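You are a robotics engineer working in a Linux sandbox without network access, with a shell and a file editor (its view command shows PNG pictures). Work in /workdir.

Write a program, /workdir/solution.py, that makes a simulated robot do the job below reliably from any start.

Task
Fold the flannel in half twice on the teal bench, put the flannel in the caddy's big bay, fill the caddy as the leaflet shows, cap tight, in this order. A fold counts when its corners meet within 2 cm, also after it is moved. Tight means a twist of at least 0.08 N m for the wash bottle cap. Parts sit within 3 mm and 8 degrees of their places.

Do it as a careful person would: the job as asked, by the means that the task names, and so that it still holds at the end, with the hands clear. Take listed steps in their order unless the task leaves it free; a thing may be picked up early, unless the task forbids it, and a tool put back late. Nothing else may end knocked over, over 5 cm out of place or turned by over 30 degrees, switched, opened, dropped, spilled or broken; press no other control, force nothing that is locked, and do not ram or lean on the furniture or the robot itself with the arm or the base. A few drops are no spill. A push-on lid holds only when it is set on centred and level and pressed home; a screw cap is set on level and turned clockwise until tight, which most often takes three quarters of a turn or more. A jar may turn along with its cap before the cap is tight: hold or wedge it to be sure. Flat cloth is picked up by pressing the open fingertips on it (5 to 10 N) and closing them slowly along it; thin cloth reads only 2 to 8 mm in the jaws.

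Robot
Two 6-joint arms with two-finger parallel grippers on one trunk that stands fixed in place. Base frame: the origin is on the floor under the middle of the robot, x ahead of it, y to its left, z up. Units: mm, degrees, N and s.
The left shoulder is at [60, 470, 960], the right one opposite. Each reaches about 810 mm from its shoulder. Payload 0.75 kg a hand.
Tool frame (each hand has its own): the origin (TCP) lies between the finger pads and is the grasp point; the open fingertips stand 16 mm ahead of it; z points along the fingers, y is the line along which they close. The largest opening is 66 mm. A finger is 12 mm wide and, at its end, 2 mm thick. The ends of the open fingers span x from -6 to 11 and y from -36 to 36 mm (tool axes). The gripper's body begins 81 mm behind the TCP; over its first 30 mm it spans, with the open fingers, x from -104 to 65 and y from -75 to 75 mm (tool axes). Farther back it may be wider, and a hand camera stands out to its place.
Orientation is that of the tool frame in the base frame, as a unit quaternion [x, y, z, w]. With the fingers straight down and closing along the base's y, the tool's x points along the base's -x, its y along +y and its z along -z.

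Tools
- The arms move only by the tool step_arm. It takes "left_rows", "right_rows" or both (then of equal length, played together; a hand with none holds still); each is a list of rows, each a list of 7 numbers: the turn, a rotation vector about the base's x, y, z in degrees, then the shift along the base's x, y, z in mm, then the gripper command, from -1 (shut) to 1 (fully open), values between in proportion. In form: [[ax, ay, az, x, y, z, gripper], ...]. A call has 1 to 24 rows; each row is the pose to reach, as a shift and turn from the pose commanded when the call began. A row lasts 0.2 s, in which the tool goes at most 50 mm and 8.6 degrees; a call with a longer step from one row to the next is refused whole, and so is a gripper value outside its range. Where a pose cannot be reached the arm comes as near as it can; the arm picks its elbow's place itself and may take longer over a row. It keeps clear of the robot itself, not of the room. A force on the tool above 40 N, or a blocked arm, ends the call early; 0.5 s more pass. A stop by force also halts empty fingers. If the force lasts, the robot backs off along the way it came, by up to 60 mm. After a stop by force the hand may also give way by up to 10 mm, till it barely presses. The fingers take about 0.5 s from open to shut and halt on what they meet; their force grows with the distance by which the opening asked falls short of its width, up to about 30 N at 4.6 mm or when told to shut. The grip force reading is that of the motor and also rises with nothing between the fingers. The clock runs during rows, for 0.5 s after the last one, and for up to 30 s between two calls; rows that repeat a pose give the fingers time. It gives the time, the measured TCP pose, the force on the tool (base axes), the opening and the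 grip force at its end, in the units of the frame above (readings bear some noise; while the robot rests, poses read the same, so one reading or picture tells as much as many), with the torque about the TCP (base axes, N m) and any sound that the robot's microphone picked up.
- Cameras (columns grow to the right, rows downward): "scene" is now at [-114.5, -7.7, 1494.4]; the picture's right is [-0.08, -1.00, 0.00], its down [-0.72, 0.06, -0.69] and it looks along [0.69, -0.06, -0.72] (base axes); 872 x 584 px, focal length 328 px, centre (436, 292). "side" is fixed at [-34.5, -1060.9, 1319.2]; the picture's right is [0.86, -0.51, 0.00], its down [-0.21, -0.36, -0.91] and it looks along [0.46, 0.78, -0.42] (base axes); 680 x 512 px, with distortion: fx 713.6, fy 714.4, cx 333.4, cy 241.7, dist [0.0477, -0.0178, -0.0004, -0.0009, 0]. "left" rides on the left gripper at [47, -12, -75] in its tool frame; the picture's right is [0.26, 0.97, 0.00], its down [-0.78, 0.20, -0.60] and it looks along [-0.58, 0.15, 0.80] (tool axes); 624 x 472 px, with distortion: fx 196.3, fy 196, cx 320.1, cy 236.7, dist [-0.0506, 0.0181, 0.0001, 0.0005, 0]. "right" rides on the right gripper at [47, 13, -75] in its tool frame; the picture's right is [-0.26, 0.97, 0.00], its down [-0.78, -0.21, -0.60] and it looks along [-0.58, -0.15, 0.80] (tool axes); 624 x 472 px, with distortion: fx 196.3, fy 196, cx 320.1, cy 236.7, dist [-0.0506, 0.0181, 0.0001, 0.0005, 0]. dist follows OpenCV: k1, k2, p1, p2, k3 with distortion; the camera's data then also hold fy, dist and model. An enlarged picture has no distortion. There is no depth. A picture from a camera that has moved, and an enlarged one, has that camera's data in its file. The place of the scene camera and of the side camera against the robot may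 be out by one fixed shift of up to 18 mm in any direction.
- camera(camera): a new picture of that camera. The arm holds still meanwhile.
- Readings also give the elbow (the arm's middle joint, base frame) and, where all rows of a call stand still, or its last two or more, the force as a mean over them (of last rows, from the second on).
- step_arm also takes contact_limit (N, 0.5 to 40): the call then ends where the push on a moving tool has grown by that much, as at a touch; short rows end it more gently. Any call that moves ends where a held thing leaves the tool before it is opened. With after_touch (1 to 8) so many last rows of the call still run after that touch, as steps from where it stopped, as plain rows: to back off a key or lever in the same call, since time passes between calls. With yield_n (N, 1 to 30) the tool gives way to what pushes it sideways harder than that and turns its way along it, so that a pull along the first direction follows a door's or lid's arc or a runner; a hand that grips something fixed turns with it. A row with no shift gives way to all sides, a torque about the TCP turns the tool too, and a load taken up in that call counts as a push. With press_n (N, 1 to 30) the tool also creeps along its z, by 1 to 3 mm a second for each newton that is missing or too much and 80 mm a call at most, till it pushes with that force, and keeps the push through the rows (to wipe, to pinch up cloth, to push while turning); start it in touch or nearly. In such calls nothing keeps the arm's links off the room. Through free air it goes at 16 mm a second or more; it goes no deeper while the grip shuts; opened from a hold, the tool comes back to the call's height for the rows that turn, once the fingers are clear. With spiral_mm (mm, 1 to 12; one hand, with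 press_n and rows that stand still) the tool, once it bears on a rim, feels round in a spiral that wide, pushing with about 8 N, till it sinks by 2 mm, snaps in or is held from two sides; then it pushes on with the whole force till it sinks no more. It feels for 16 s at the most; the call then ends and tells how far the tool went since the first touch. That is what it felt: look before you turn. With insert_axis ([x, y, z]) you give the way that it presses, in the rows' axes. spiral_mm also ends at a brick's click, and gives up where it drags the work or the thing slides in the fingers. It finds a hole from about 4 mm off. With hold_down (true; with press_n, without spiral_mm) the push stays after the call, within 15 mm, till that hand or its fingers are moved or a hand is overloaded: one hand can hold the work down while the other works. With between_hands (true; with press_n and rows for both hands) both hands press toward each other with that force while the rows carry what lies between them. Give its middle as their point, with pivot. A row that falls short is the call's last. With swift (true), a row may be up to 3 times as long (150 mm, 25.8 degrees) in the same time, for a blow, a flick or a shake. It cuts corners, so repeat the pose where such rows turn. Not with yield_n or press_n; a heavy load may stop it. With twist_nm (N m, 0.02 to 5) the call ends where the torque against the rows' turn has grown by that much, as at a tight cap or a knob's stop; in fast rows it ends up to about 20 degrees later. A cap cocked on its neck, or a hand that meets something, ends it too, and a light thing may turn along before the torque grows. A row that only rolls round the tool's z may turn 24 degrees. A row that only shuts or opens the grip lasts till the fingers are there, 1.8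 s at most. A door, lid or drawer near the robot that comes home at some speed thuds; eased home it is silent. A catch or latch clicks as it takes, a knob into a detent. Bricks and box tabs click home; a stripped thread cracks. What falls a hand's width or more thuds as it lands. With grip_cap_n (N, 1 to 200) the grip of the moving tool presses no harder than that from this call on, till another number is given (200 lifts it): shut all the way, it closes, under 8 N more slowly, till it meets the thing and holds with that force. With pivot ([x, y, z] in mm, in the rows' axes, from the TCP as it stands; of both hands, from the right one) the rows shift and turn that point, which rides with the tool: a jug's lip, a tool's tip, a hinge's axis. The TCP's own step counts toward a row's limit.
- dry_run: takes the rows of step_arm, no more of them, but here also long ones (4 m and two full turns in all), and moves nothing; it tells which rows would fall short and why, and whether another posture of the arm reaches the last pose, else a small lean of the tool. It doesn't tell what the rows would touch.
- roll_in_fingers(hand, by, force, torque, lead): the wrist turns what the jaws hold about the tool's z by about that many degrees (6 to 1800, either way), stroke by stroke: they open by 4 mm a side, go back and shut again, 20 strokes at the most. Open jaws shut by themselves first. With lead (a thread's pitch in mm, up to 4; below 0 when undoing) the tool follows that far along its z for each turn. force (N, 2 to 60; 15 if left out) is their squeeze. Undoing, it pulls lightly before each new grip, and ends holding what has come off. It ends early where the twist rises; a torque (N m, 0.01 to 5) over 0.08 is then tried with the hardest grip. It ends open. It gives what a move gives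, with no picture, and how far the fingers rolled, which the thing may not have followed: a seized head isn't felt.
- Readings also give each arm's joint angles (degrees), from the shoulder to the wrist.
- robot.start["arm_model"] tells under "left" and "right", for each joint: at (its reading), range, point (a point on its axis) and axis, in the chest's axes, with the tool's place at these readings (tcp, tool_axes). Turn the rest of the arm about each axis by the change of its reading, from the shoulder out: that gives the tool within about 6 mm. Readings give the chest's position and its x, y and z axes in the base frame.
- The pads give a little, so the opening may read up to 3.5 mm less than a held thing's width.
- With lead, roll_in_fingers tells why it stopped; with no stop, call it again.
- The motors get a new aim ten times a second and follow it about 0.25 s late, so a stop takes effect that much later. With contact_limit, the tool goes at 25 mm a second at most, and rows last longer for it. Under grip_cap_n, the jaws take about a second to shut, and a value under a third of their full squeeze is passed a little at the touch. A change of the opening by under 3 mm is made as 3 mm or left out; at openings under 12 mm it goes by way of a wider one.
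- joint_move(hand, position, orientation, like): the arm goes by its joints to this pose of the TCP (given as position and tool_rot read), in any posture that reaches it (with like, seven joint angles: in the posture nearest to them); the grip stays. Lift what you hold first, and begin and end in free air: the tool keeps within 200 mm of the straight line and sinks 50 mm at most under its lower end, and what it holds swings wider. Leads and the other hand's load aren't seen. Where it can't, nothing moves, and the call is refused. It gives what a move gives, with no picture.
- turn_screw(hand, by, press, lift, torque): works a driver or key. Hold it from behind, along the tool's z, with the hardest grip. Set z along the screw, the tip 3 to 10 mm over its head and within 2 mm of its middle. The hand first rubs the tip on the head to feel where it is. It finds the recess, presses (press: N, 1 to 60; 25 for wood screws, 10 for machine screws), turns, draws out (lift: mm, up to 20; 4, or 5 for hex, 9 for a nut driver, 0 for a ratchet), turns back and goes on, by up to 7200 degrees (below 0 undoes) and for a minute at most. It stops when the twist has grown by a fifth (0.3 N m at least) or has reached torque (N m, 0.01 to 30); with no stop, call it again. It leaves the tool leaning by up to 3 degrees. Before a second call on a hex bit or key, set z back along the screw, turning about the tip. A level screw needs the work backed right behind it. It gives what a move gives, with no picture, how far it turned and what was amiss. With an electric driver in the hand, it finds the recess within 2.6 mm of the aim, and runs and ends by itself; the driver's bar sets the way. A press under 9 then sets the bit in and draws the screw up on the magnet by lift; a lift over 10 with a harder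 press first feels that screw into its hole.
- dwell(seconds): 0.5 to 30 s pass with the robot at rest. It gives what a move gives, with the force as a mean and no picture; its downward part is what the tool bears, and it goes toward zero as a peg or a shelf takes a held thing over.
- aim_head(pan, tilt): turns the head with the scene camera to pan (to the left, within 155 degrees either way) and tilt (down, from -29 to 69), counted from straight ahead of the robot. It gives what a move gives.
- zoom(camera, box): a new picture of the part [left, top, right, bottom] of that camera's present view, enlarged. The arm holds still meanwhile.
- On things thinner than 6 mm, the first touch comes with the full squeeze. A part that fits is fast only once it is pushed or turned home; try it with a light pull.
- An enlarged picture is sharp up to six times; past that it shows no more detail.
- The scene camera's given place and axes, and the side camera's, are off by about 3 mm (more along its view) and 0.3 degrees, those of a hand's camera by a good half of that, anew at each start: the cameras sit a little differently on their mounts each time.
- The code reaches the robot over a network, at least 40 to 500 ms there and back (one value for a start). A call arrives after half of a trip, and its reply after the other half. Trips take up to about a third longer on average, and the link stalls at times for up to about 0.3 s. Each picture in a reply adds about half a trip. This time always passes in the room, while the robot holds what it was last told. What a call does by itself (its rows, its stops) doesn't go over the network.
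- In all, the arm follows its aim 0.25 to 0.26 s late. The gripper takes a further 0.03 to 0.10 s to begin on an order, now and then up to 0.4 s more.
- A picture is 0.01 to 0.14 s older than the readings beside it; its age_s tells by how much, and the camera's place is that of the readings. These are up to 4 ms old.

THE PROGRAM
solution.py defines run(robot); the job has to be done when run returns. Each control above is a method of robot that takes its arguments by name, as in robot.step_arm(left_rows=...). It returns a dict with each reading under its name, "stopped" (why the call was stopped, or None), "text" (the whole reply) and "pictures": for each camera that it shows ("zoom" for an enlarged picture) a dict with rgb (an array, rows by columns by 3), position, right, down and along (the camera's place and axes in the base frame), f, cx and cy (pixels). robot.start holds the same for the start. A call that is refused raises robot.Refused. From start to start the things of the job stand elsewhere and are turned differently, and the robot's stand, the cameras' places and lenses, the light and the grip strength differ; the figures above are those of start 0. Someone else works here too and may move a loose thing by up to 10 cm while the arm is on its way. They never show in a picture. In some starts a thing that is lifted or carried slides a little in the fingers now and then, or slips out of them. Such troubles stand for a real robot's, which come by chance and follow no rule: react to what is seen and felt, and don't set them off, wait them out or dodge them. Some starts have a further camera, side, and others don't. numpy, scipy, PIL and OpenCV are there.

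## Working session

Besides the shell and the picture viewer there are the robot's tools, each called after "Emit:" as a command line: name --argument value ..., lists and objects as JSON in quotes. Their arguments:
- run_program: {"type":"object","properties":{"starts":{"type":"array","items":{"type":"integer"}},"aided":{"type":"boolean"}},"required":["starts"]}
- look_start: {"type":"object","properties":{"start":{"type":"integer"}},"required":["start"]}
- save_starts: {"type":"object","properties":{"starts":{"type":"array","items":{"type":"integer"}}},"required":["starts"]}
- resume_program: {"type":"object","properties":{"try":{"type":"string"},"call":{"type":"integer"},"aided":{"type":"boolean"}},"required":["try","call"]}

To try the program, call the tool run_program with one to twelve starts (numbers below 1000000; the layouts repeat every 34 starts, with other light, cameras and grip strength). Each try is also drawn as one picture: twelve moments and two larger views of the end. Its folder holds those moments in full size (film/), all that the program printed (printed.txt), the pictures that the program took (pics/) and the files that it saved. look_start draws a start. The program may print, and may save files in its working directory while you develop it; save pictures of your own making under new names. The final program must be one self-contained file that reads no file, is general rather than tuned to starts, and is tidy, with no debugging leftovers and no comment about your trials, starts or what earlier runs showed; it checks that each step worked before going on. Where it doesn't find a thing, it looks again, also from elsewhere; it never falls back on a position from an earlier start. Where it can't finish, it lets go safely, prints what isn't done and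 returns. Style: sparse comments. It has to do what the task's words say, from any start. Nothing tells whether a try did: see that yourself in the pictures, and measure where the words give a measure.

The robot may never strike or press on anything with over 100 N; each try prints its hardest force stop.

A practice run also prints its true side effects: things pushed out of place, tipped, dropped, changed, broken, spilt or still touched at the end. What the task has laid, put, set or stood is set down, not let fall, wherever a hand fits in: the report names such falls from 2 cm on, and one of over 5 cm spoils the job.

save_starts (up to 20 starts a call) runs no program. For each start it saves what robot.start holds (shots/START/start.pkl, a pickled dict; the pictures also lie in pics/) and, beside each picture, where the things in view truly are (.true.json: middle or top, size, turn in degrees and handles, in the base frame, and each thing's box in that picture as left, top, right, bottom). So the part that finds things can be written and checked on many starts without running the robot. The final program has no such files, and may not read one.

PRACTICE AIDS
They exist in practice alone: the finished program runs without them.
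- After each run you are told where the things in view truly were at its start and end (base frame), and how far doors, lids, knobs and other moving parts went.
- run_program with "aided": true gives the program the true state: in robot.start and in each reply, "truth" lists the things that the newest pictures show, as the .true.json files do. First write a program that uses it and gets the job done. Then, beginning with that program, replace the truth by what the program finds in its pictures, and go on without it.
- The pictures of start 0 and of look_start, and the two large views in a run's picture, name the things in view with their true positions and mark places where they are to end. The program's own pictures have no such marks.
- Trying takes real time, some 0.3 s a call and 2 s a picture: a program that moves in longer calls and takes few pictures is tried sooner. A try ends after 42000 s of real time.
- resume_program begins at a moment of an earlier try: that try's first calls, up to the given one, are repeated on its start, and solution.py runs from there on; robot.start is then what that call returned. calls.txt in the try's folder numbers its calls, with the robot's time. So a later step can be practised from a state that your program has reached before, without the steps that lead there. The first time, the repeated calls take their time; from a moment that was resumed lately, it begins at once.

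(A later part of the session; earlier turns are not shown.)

Emit:
run_program --starts '[9]'

```text
start 9: the program ran to its end; ended at 116 s after 93 calls; force stops 1, the hardest at 41 N; side effects: none; picture: runs/006_start9/film.png
truly, at the start (base frame, mm): flannel middle [475.0, 216.0, 741.0], its own corners [[327.0, 381.0, 741.0], [310.0, 80.0, 741.0], [613.0, 57.0, 741.0], [630.0, 358.0, 743.0]], 100% lying open; teal bench top [570.0, 30.0, 740.0], turned -90.0 degrees; caddy's big bay top [501.0, -120.0, 748.0], turned -90.0 degrees; velvet record brush middle [295.0, -314.0, 758.0], turned -89.0 degrees; record wash bottle middle [475.0, -273.0, 780.0], turned -32.0 degrees; record weight middle [428.0, -413.0, 758.0], turned -83.0 degrees; spindle adapter middle [529.0, -392.0, 749.0], turned 111.0 degrees; spindle adapter middle [599.0, -304.0, 749.0], turned 91.0 degrees; stylus brush middle [384.0, -315.0, 760.0], turned -133.0 degrees; wash bottle cap middle [245.0, -268.0, 749.0], turned -85.0 degrees; brush stand middle [545.0, -285.0, 749.0], turned 180.0 degrees; record care caddy middle [435.0, -120.0, 761.0], turned -90.0 degrees
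truly, at the end (base frame, mm): flannel middle [475.0, 216.0, 741.0], its own corners [[327.0, 381.0, 741.0], [310.0, 80.0, 741.0], [613.0, 57.0, 741.0], [630.0, 358.0, 743.0]], 100% lying open; teal bench top [570.0, 30.0, 740.0], turned -90.0 degrees; caddy's big bay top [501.0, -120.0, 748.0], turned -90.0 degrees; velvet record brush middle [295.0, -314.0, 758.0], turned -89.0 degrees; record wash bottle middle [475.0, -273.0, 780.0], turned -32.0 degrees; record weight middle [428.0, -413.0, 758.0], turned -83.0 degrees; spindle adapter middle [529.0, -392.0, 749.0], turned 111.0 degrees; spindle adapter middle [599.0, -304.0, 749.0], turned 91.0 degrees; stylus brush middle [384.0, -315.0, 760.0], turned -133.0 degrees; wash bottle cap middle [245.0, -268.0, 749.0], turned -85.0 degrees; brush stand middle [545.0, -285.0, 749.0], turned 180.0 degrees; record care caddy middle [435.0, -120.0, 761.0], turned -90.0 degrees
 [ 0.2 -0.3  0.7] F [-1.6, 0.1, 0.2] [-0.01, -0.08, 0.0] w 66.1 0.0
up40 t 100.9 p [450.3, -557.8, 789.3] err [ 0.3  2.2 29.3] [0.5 0.9 0.7] F [0.7, -0.3, -4.5] [-0.06, -0.09, -0.03] w 66.1 0.1
down30 t 102.1 p [456.9, -558.9, 770.9] err [ 6.9  1.1 40.9] [ 0.1 -0.7  0.7] F [-0.6, 0.1, 3.1] [-0.01, 0.11, -0.04] w 66.1 0.0
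press t 104.9 p [457.0, -559.0, 756.8] err [ 7.   1.  26.8] [ 0.1 -0.7  0.9] F [-2.7, 0.0, 8.6] [0.25, 0.07, 0.09] w 65.9 0.1
clock: 104.9
left_position: [345.8, 74.8, 1008.5]
left_tool_rot: [0.003, 1.0, 0.011, -0.005]
left_wrist_force: [0.3, -0.7, 0.3]
left_mean force: [0.12, -0.01, -0.2]
left_wrist_torque: [-0.02, -0.01, -0.02]
left_width: 66.1
left_grasp_force: 0.0
left_joint angles: [54.2, 27.8, 0.0, 60.1, -0.2, 93.5, 53.8]
left_elbow: [173.1, 314.0, 1197.0]
right_position: [457.0, -559.0, 756.8]
right_tool_rot: [-0.008, 1.0, 0.001, 0.006]
right_wrist_force: [-2.7, 0.0, 8.6]
right_mean force: [-3.04, 0.46, 7.79]
right_wrist_torque: [0.25, 0.07, 0.09]
right_width: 65.9
right_grasp_force: 0.1
right_joint angles: [-12.8, 31.8, 0.0, 107.4, 0.4, 40.2, -14.1]
right_elbow: [262.9, -516.0, 1184.0]
right joints allow a turn about the tool's z of: [190.0, -160.0]
chest position: [-0.2, 0.3, 960.1]
chest axes: [[1.0, 0.0, 0.0002], [0.0, 1.0, -0.0002], [-0.0002, 0.0002, 1.0]]
head pan, tilt: [-1.1, 60.1]
stops so far: 1, the hardest at 41 N
still t 106.1 p [456.9, -559.0, 756.9] err [ 6.9  1.  26.9] [ 0.1 -0.7  0.9] F [-2.2, 0.3, 8.1] [0.18, 0.04, 0.1] w 66.1 0.1
up40 t 107.3 p [452.8, -558.9, 786.1] err [ 2.8  1.1 16.1] [0.2 0.3 1.1] F [4.1, -1.0, -3.8] [0.02, -0.07, 0.09] w 66.1 0.1
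0.5 t 108.5 p [452.8, -558.9, 786.2] err [ 2.8  1.1 16.2] [0.1 0.3 1.1] F [3.2, -1.4, -3.7] [0.05, 0.02, 0.02] w 50.0 0.1
0 t 109.5 p [452.9, -559.0, 786.4] err [ 2.9  1.  16.4] [0.1 0.3 1.1] F [2.6, -1.0, -3.2] [0.03, 0.02, -0.01] w 32.9 0.1
-0.5 t 110.7 p [452.9, -559.0, 786.5] err [ 2.9  1.  16.5] [0.1 0.2 1.1] F [3.7, 0.0, -2.4] [0.01, 0.06, 0.03] w 16.9 0.0
-0.9 t 111.9 p [452.9, -559.4, 786.5] err [ 2.9  0.6 16.5] [0.1 0.2 0.8] F [2.8, -1.3, -3.6] [0.04, 0.06, 0.04] w 4.0 0.0
-1 t 112.9 p [452.9, -559.5, 786.6] err [ 2.9  0.5 16.6] [-0.   0.2  0.8] F [3.4, -0.9, -3.8] [0.06, 0.02, 0.04] w 0.0 18.2
-0.8 t 114.0 p [453.4, -557.9, 787.0] err [ 3.4  2.1 17. ] [0.5 0.1 0.6] F [2.1, -0.1, -3.1] [-0.01, -0.02, -0.09] w 5.9 0.0
1 t 115.5 p [451.9, -558.0, 787.0] err [ 1.9  2.  17. ] [0.5 0.6 0.7] F [-1.8, -0.6, -2.4] [0.0, -0.11, -0.1] w 66.1 0.1
wall 76.4392147064209
```

```bash
cd /workdir; cat $(ls -d runs/*/ | tail -1)printed.txt
```

```text
 t 1.9 p [397.6, -153.3, 899.2] err [-2.4 -3.3 -0.8] [-1.   1.   0.3] F [-5.4, -4.9, -0.8] [-0.07, 0.03, 0.09] w 66.1 0.2
0 cmd [0.1  0.2  0.2  0.15 0.15 0.2 ] q [ 0.01  0.3   0.05 -0.01 -0.03  0.35] F [-5.1, -3.7, -0.3] [0.04, -0.07, 0.09]
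1 cmd [0.2 0.4 0.4 0.3 0.3 0.4] q [-0.01  0.48 -0.1   0.33  0.11  0.34] F [-3.7, -3.2, 1.4] [0.07, -0.04, 0.03]
2 cmd [0.3  0.6  0.6  0.45 0.45 0.6 ] q [ 0.01  0.65 -0.04  0.32  0.21  0.36] F [-1.3, -2.6, 0.8] [0.01, -0.03, 0.08]
3 cmd [0.4 0.8 0.8 0.6 0.6 0.8] q [0.07 0.63 0.3  0.58 0.14 0.78] F [0.8, -0.2, 2.0] [-0.07, -0.01, 0.08]
4 cmd [0.5  1.   1.   0.75 0.75 1.  ] q [0.13 0.93 0.44 0.65 0.43 0.83] F [-1.4, -1.1, 0.5] [0.05, -0.07, 0.07]
5 cmd [0.6 1.2 1.2 0.9 0.9 1.2] q [0.27 1.16 0.43 0.65 0.7  0.97] F [-0.2, -1.9, 1.1] [0.06, -0.03, 0.09]
6 cmd [0.7  1.4  1.4  1.05 1.05 1.4 ] q [0.35 1.14 1.01 1.01 0.46 1.49] F [1.4, 0.5, 1.5] [-0.04, 0.01, 0.08]
7 cmd [0.8 1.6 1.6 1.2 1.2 1.6] q [0.47 1.41 1.03 1.18 0.82 1.66] F [0.6, -0.5, 2.0] [0.07, -0.1, 0.07]
8 cmd [0.9  1.8  1.8  1.35 1.35 1.8 ] q [0.56 1.63 1.17 1.18 1.1  1.75] F [1.5, -0.7, 1.0] [-0.01, 0.01, 0.09]
9 cmd [1.  2.  2.  1.5 1.5 2. ] q [0.75 1.86 1.4  1.37 1.13 1.99] F [0.2, -0.7, 1.6] [0.08, -0.06, 0.09]
10 cmd [1.1  2.2  2.2  1.65 1.65 2.2 ] q [0.78 1.96 1.9  1.63 0.93 1.92] F [1.0, 0.6, 3.0] [-0.07, 0.02, 0.03]
11 cmd [1.2 2.4 2.4 1.8 1.8 2.4] q [0.89 2.15 1.93 1.73 1.45 2.11] F [2.2, 1.0, 2.4] [-0.09, 0.01, 0.07]
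12 cmd [1.1  2.2  2.2  1.65 1.65 2.2 ] q [0.96 2.24 1.96 1.56 1.65 2.24] F [-1.4, -2.5, 0.3] [-0.06, 0.0, 0.06]
13 cmd [1.  2.  2.  1.5 1.5 2. ] q [0.88 2.28 2.01 1.47 1.16 2.08] F [0.5, -0.6, -0.4] [0.01, 0.11, 0.05]
14 cmd [0.9  1.8  1.8  1.35 1.35 1.8 ] q [0.88 2.27 2.   1.47 1.01 2.08] F [-1.2, -1.0, -1.2] [-0.07, 0.0, -0.03]
15 cmd [0.8 1.6 1.6 1.2 1.2 1.6] q [0.9  2.3  1.69 1.13 0.97 2.22] F [-1.3, -1.8, -2.4] [0.01, 0.06, -0.09]
16 cmd [0.7  1.4  1.4  1.05 1.05 1.4 ] q [0.91 2.28 1.6  1.12 0.59 1.89] F [1.3, 1.5, -1.6] [-0.03, 0.06, -0.08]
17 cmd [0.6 1.2 1.2 0.9 0.9 1.2] q [0.91 2.2  1.42 1.12 0.52 1.77] F [0.9, 1.4, -3.0] [-0.02, 0.06, -0.05]
18 cmd [0.5  1.   1.   0.75 0.75 1.  ] q [0.88 2.3  1.06 0.75 0.46 1.41] F [-0.6, 1.8, -2.8] [-0.05, 0.09, -0.1]
19 cmd [0.4 0.8 0.8 0.6 0.6 0.8] q [0.78 2.16 0.63 0.66 0.63 1.35] F [1.4, 1.8, -2.9] [0.0, 0.04, -0.11]
20 cmd [0.3  0.6  0.6  0.45 0.45 0.6 ] q [0.7  2.02 0.44 0.49 0.46 1.22] F [0.3, 1.4, -2.5] [-0.03, 0.04, -0.06]
21 cmd [0.2 0.4 0.4 0.3 0.3 0.4] q [0.66 1.94 0.28 0.14 0.37 0.95] F [0.3, 1.0, -2.7] [-0.04, 0.1, -0.03]
22 cmd [0.1  0.2  0.2  0.15 0.15 0.2 ] q [ 0.48  1.54  0.33  0.15 -0.09  0.78] F [1.0, 0.9, -3.7] [-0.01, 0.05, -0.11]
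23 cmd [ 0.  0.  0. -0.  0.  0.] q [ 0.45  1.55 -0.32 -0.02  0.06  0.69] F [0.7, 1.4, -2.4] [0.03, 0.0, -0.08]
24 cmd [-0.1  -0.2  -0.2  -0.15 -0.15 -0.2 ] q [ 0.25  1.31 -0.37 -0.01 -0.12  0.49] F [0.4, 0.7, -3.4] [0.01, -0.03, -0.07]
25 cmd [-0.2 -0.4 -0.4 -0.3 -0.3 -0.4] q [ 0.15  1.1  -0.49 -0.17 -0.45  0.21] F [-1.2, 0.3, -4.8] [0.06, -0.02, -0.11]
26 cmd [-0.3  -0.6  -0.6  -0.45 -0.45 -0.6 ] q [ 0.12  1.1  -0.95 -0.51 -0.33 -0.05] F [-0.5, 0.6, -3.6] [0.08, 0.04, -0.12]
27 cmd [-0.4 -0.8 -0.8 -0.6 -0.6 -0.8] q [-0.18  0.68 -0.92 -0.4  -0.67 -0.39] F [0.2, 2.0, -2.2] [-0.01, 0.05, -0.05]
28 cmd [-0.3  -0.6  -0.6  -0.45 -0.45 -0.6 ] q [-0.21  0.52 -0.98 -0.39 -0.61 -0.43] F [1.3, 1.7, -2.1] [0.02, -0.08, -0.03]
29 cmd [-0.2 -0.4 -0.4 -0.3 -0.3 -0.4] q [-0.18  0.54 -0.96 -0.4  -0.32 -0.16] F [-0.6, -0.7, -1.0] [0.07, -0.06, 0.09]
30 cmd [-0.1  -0.2  -0.2  -0.15 -0.15 -0.2 ] q [-0.2   0.53 -0.89 -0.06 -0.37 -0.29] F [1.7, 1.1, -0.9] [0.04, -0.1, 0.03]
31 cmd [ 0.  0.  0. -0.  0.  0.] q [-0.18  0.51 -0.45  0.09 -0.3  -0.1 ] F [0.2, -0.7, 0.4] [0.07, -0.02, 0.08]
32 cmd [0.1  0.2  0.2  0.15 0.15 0.2 ] q [-0.15  0.59 -0.57  0.26 -0.09 -0.  ] F [2.2, 0.8, 2.2] [0.02, -0.05, 0.03]
33 cmd [0.2 0.4 0.4 0.3 0.3 0.4] q [-0.14  0.56 -0.06  0.25 -0.26  0.35] F [1.3, 1.7, 0.0] [0.04, 0.0, 0.1]
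34 cmd [0.3  0.6  0.6  0.45 0.45 0.6 ] q [-0.03  0.55 -0.02  0.34 -0.03  0.55] F [1.6, 0.6, 1.0] [-0.06, 0.02, 0.1]
35 cmd [0.4 0.8 0.8 0.6 0.6 0.8] q [0.1  0.68 0.2  0.5  0.11 0.62] F [0.7, -0.1, 1.5] [0.09, -0.06, 0.09]
36 cmd [0.5  1.   1.   0.75 0.75 1.  ] q [0.25 0.92 0.25 0.49 0.46 0.89] F [0.3, -0.7, 1.7] [0.04, -0.01, 0.08]
37 cmd [0.6 1.2 1.2 0.9 0.9 1.2] q [0.24 0.96 0.89 0.92 0.19 1.07] F [0.0, -0.1, 1.3] [-0.02, -0.02, 0.08]
38 cmd [0.7  1.4  1.4  1.05 1.05 1.4 ] q [0.4  1.26 0.75 0.83 0.76 1.37] F [0.5, 0.4, 2.7] [-0.06, 0.05, 0.07]
39 cmd [0.8 1.6 1.6 1.2 1.2 1.6] q [0.53 1.41 1.07 0.93 0.7  1.58] F [0.1, 0.1, 2.0] [0.0, -0.01, 0.06]
40 cmd [0.9  1.8  1.8  1.35 1.35 1.8 ] q [0.56 1.58 1.19 1.17 0.98 1.53] F [0.1, 0.5, 2.3] [0.0, -0.01, 0.09]
41 cmd [1.  2.  2.  1.5 1.5 2. ] q [0.79 1.77 1.51 1.37 0.96 1.8 ] F [-0.1, -0.2, 2.3] [0.0, -0.04, 0.08]
dwell [0.85 1.77 1.62 1.55 1.   1.91]
 t 47.1 p [378.9, -154.7, 877.9] err [ 1.3 -1.1  2.9] [-0.2  0.3  0.3] F [-0.1, -1.3, 0.9] [0.01, -0.05, 0.04] w 66.1 0.0
dwell [0.86 1.85 1.63 1.55 1.09 1.93]
 t 51.9 p [378.5, -154.9, 877.3] err [ 0.9 -1.3  2.3] [-0.3  0.4  0.3] F [-0.3, -1.4, 1.3] [0.04, -0.06, 0.03] w 66.1 0.1
dwell [0.89 1.95 1.63 1.55 1.14 1.95]
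 t 58.7 p [378.1, -155.0, 876.5] err [ 0.5 -1.4  1.5] [-0.4  0.5  0.3] F [0.0, -1.3, 1.0] [-0.01, -0.06, 0.02] w 66.1 0.0
wall 38.306188344955444
 t 63.5 p [449.6, -557.2, 795.2] err [-0.4  2.8  5.2] [-0.   0.5  0.3] F [0.9, -0.2, 1.6] [0.03, 0.07, -0.04] w 66.1 0.0
down t 64.5 p [449.5, -557.1, 792.3] err [-0.5  2.9  5.3] [0.1 0.5 0.3] F [0.5, 0.9, 2.0] [0.03, 0.09, -0.08] w 66.1 0.1
down t 65.5 p [449.8, -557.1, 788.9] err [-0.2  2.9  4.9] [0.1 0.5 0.3] F [-0.7, 0.6, 2.1] [0.05, 0.07, -0.08] w 66.1 0.1
down t 66.5 p [449.9, -557.3, 785.8] err [-0.1  2.7  4.8] [0.1 0.5 0.3] F [-0.1, -0.2, 2.9] [0.07, 0.04, -0.09] w 66.1 0.1
down t 67.6 p [449.9, -557.3, 783.0] err [-0.1  2.7  5. ] [0.1 0.5 0.3] F [0.0, 0.7, 3.2] [0.04, 0.05, -0.06] w 66.1 0.1
down t 68.6 p [450.2, -557.3, 780.1] err [0.2 2.7 5.1] [0.1 0.5 0.3] F [-0.2, -0.9, 2.4] [0.02, 0.1, -0.06] w 66.1 0.0
down t 69.5 p [450.0, -557.4, 776.9] err [0.  2.6 4.9] [0.1 0.5 0.3] F [1.0, 1.3, 2.1] [0.02, 0.09, -0.08] w 66.1 0.1
down t 70.5 p [450.2, -557.7, 774.0] err [0.2 2.3 5. ] [0.1 0.5 0.3] F [0.2, 0.8, 3.1] [0.04, 0.08, -0.11] w 66.1 0.0
down t 71.5 p [450.3, -557.4, 770.9] err [0.3 2.6 4.9] [0.1 0.5 0.3] F [0.1, 0.2, 2.6] [0.06, 0.06, -0.05] w 66.1 0.0
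down t 72.5 p [450.3, -557.4, 767.9] err [0.3 2.6 4.9] [0.1 0.5 0.3] F [1.7, 0.8, 3.7] [0.01, 0.1, -0.1] w 66.1 0.1
down t 73.5 p [450.1, -557.4, 765.1] err [0.1 2.6 5.1] [0.1 0.5 0.3] F [0.4, 0.2, 2.6] [0.03, 0.07, -0.04] w 66.1 0.1
down t 74.5 p [450.3, -557.5, 761.9] err [0.3 2.5 4.9] [0.1 0.5 0.3] F [1.1, 0.9, 0.8] [0.03, 0.06, -0.09] w 66.1 0.1
down t 75.5 p [450.1, -557.5, 758.7] err [0.1 2.5 4.7] [0.1 0.5 0.3] F [0.5, 0.2, 0.7] [0.03, 0.07, -0.11] w 66.1 0.0
down t 76.4 p [450.1, -557.5, 756.7] err [0.1 2.5 5.7] [0.1 0.5 0.3] F [-0.3, 0.2, 4.7] [0.14, 0.11, -0.09] w 66.1 0.0
down t 77.4 p [450.1, -557.6, 756.5] err [0.1 2.4 8.5] [0.1 0.5 0.3] F [-3.2, -0.9, 11.3] [0.36, 0.11, -0.05] w 66.1 0.0
down t 78.4 p [450.3, -557.7, 756.4] err [ 0.3  2.3 11.4] [0.1 0.3 0.3] F [-5.9, 2.1, 17.5] [0.57, 0.19, 0.09] w 66.1 0.1
down t 79.4 p [450.4, -557.7, 756.3] err [ 0.4  2.3 14.3] [0.1 0.3 0.5] F [-8.2, 0.9, 24.4] [0.83, 0.34, 0.15] w 66.1 0.0
down t 80.4 p [450.5, -557.8, 756.2] err [ 0.5  2.2 17.2] [0.1 0.3 0.5] F [-9.7, 1.1, 29.2] [0.98, 0.42, 0.23] w 66.1 0.0
down t 81.4 p [450.7, -557.9, 756.2] err [ 0.7  2.1 20.2] [0.1 0.2 0.5] F [-12.3, 1.9, 34.1] [1.15, 0.45, 0.28] w 66.1 0.0
STOP stopped in row 1 (right hand): the force on the tool passed its limit at 41 N (the readings are from after the stop); the commanded pose is now the measured one clock: 82.7
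left_position: [345.8, 74.8, 1008.5]
left_tool_rot: [0.003, 1.0, 0.011, -0.005]
left_wrist_force: [0.7, 0.4, 1.0]
left_wrist_torque: [0.03, 0.0, 0.02]
left_width: 66.1
left_grasp_force: 0.0
left_joint angles: [54.2, 27.8, 0.0, 60.1, -0.2, 93.5, 53.8]
left_elbow: [173.1, 314.0, 1197.0]
right_position: [450.4, -557.6, 756.7]
right_tool_rot: [-0.006, 1.0, 0.002, -0.003]
right_wrist_force:
down t 82.7 p [450.4, -557.6, 756.7] err [ 0.4  2.4 23.7] [0.2 0.3 0.7] F [-2.5, 0.2, 2.6] [0.05, -0.07, 0.0] w 65.9 0.0
down t 83.6 p [450.6, -557.7, 756.7] err [ 0.6  2.3 26.7] [0.2 0.3 0.7] F [-3.3, 1.1, 4.2] [0.07, 0.12, 0.04] w 66.1 0.1
down t 84.6 p [450.7, -557.7, 756.6] err [ 0.7  2.3 29.6] [0.2 0.2 0.7] F [-5.1, 1.4, 9.5] [0.25, 0.19, 0.09] w 66.1 0.1
down t 85.6 p [450.8, -557.7, 756.4] err [ 0.8  2.3 32.4] [0.2 0.2 0.8] F [-8.5, 0.6, 17.3] [0.52, 0.27, 0.15] w 65.9 0.1
up t 86.5 p [450.7, -557.7, 756.6] err [ 0.7  2.3 24.6] [0.3 0.2 0.8] F [-2.4, 0.2, 5.0] [0.19, -0.07, 0.11] w 65.9 0.0
up t 87.5 p [448.1, -557.2, 757.1] err [-1.9  2.8 17.1] [0.3 1.  0.8] F [2.2, -0.7, -4.4] [0.01, -0.1, 0.03] w 66.1 0.0
up t 88.5 p [448.1, -557.5, 764.8] err [-1.9  2.5 16.8] [0.2 1.  0.9] F [2.8, 0.0, -3.2] [0.01, -0.06, 0.01] w 66.1 0.1
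up t 89.5 p [448.1, -557.6, 772.4] err [-1.9  2.4 16.4] [0.2 1.  0.9] F [2.5, -1.0, -4.0] [0.01, -0.08, 0.03] w 66.1 0.0
up t 90.5 p [447.1, -557.5, 779.8] err [-2.9  2.5 15.8] [0.3 1.3 0.9] F [0.6, -0.5, -4.4] [-0.01, -0.06, 0.04] w 66.1 0.1
up t 91.5 p [446.6, -557.6, 787.3] err [-3.4  2.4 15.3] [0.3 1.3 0.9] F [0.4, -0.4, -4.4] [-0.02, -0.05, 0.07] w 66.1 0.0
up t 92.5 p [446.2, -557.3, 795.1] err [-3.8  2.7 15.1] [0.3 1.3 0.9] F [-0.1, -0.6, -4.0] [0.01, -0.09, 0.02] w 66.1 0.1
up t 93.6 p [446.2, -557.4, 802.7] err [-3.8  2.6 14.7] [0.3 1.3 0.9] F [0.1, -0.4, -3.5] [0.01, -0.09, 0.01] w 66.1 0.1
 t 94.7 p [446.6, -557.4, 805.4] err [-3.4  2.6 15.4] [0.3 1.3 0.8] F [-0.3, -0.2, -4.3] [-0.05, -0.07, 0.05] w 66.1 0.0
STOP stopped in row 3 (right hand): the force on the tool changed by as much as was asked; the commanded pose now lies on the row's line, as far along as the tool got clock: 98.5
left_position: [345.8, 74.8, 1008.5]
left_tool_rot: [0.003, 1.0, 0.011, -0.005]
left_wrist_force: [-0.1, -0.5, -0.1]
left_wrist_torque: [-0.01, -0.03, -0.01]
left_width: 66.1
left_grasp_force: 0.1
left_joint angles: [54.2, 27.8, 0.0, 60.1, -0.2, 93.5, 53.8]
left_elbow: [173.1, 314.0, 1197.0]
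right_position: [454.3, -558.6, 756.9]
right_tool_rot: [-0.007, 1.0, 0.001, 0.003]
right_wrist_
contact t 98.5 p [454.3, -558.6, 756.9] err [ 4.3  1.4 36.9] [ 0.1 -0.3  0.8] F [-1.8, 0.3, 0.5] [-0.05, -0.06, -0.03] w 65.7 0.1
clock: 98.5
left_position: [345.8, 74.8, 1008.5]
left_tool_rot: [0.003, 1.0, 0.011, -0.005]
left_wrist_force: [-0.1, -0.5, -0.1]
left_wrist_torque: [-0.01, -0.03, -0.01]
left_width: 66.1
left_grasp_force: 0.1
left_joint angles: [54.2, 27.8, 0.0, 60.1, -0.2, 93.5, 53.8]
left_elbow: [173.1, 314.0, 1197.0]
right_position: [454.3, -558.6, 756.9]
right_tool_rot: [-0.007, 1.0, 0.001, 0.003]
right_wrist_force: [-1.8, 0.3, 0.5]
right_wrist_torque: [-0.05, -0.06, -0.03]
right_width: 65.7
right_grasp_force: 0.1
right_joint angles: [-12.8, 31.6, 0.0, 107.8, 0.2, 40.4, -13.8]
right_elbow: [263.0, -516.0, 1184.1]
right joints allow a turn about the tool's z of: [190.0, -160.0]
chest position: [-0.0, 0.1, 960.1]
chest axes: [[1.0, 0.0, 0.0], [0.0, 1.0, 0.0], [0.0, 0.0, 1.0]]
head pan, tilt: [-1.1, 60.1]
stops so far: 1, the hardest at 41 N
stopped in row 3 (right hand): the force on the tool changed by as much as was asked; the commanded pose now lies on the row's line, as far along as the tool got
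still t 99.7 p [454.2, -558.3, 757.0] err [ 4.2  1.7 37. ] [ 0.2 -0.3  0.7] F [-1.6, 0.1, 0.2] [-0.01, -0.08, 0.0] w 66.1 0.0
up40 t 100.9 p [450.3, -557.8, 789.3] err [ 0.3  2.2 29.3] [0.5 0.9 0.7] F [0.7, -0.3, -4.5] [-0.06, -0.09, -0.03] w 66.1 0.1
down30 t 102.1 p [456.9, -558.9, 770.9] err [ 6.9  1.1 40.9] [ 0.1 -0.7  0.7] F [-0.6, 0.1, 3.1] [-0.01, 0.11, -0.04] w 66.1 0.0
press t 104.9 p [457.0, -559.0, 756.8] err [ 7.   1.  26.8] [ 0.1 -0.7  0.9] F [-2.7, 0.0, 8.6] [0.25, 0.07, 0.09] w 65.9 0.1
clock: 104.9
left_position: [345.8, 74.8, 1008.5]
left_tool_rot: [0.003, 1.0, 0.011, -0.005]
left_wrist_force: [0.3, -0.7, 0.3]
left_mean force: [0.12, -0.01, -0.2]
left_wrist_torque: [-0.02, -0.01, -0.02]
left_width: 66.1
left_grasp_force: 0.0
left_joint angles: [54.2, 27.8, 0.0, 60.1, -0.2, 93.5, 53.8]
left_elbow: [173.1, 314.0, 1197.0]
right_position: [457.0, -559.0, 756.8]
right_tool_rot: [-0.008, 1.0, 0.001, 0.006]
right_wrist_force: [-2.7, 0.0, 8.6]
right_mean force: [-3.04, 0.46, 7.79]
right_wrist_torque: [0.25, 0.07, 0.09]
right_width: 65.9
right_grasp_force: 0.1
right_joint angles: [-12.8, 31.8, 0.0, 107.4, 0.4, 40.2, -14.1]
right_elbow: [262.9, -516.0, 1184.0]
right joints allow a turn about the tool's z of: [190.0, -160.0]
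chest position: [-0.2, 0.3, 960.1]
chest axes: [[1.0, 0.0, 0.0002], [0.0, 1.0, -0.0002], [-0.0002, 0.0002, 1.0]]
head pan, tilt: [-1.1, 60.1]
stops so far: 1, the hardest at 41 N
still t 106.1 p [456.9, -559.0, 756.9] err [ 6.9  1.  26.9] [ 0.1 -0.7  0.9] F [-2.2, 0.3, 8.1] [0.18, 0.04, 0.1] w 66.1 0.1
up40 t 107.3 p [452.8, -558.9, 786.1] err [ 2.8  1.1 16.1] [0.2 0.3 1.1] F [4.1, -1.0, -3.8] [0.02, -0.07, 0.09] w 66.1 0.1
0.5 t 108.5 p [452.8, -558.9, 786.2] err [ 2.8  1.1 16.2] [0.1 0.3 1.1] F [3.2, -1.4, -3.7] [0.05, 0.02, 0.02] w 50.0 0.1
0 t 109.5 p [452.9, -559.0, 786.4] err [ 2.9  1.  16.4] [0.1 0.3 1.1] F [2.6, -1.0, -3.2] [0.03, 0.02, -0.01] w 32.9 0.1
-0.5 t 110.7 p [452.9, -559.0, 786.5] err [ 2.9  1.  16.5] [0.1 0.2 1.1] F [3.7, 0.0, -2.4] [0.01, 0.06, 0.03] w 16.9 0.0
-0.9 t 111.9 p [452.9, -559.4, 786.5] err [ 2.9  0.6 16.5] [0.1 0.2 0.8] F [2.8, -1.3, -3.6] [0.04, 0.06, 0.04] w 4.0 0.0
-1 t 112.9 p [452.9, -559.5, 786.6] err [ 2.9  0.5 16.6] [-0.   0.2  0.8] F [3.4, -0.9, -3.8] [0.06, 0.02, 0.04] w 0.0 18.2
-0.8 t 114.0 p [453.4, -557.9, 787.0] err [ 3.4  2.1 17. ] [0.5 0.1 0.6] F [2.1, -0.1, -3.1] [-0.01, -0.02, -0.09] w 5.9 0.0
1 t 115.5 p [451.9, -558.0, 787.0] err [ 1.9  2.  17. ] [0.5 0.6 0.7] F [-1.8, -0.6, -2.4] [0.0, -0.11, -0.1] w 66.1 0.1
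wall 76.4392147064209
```

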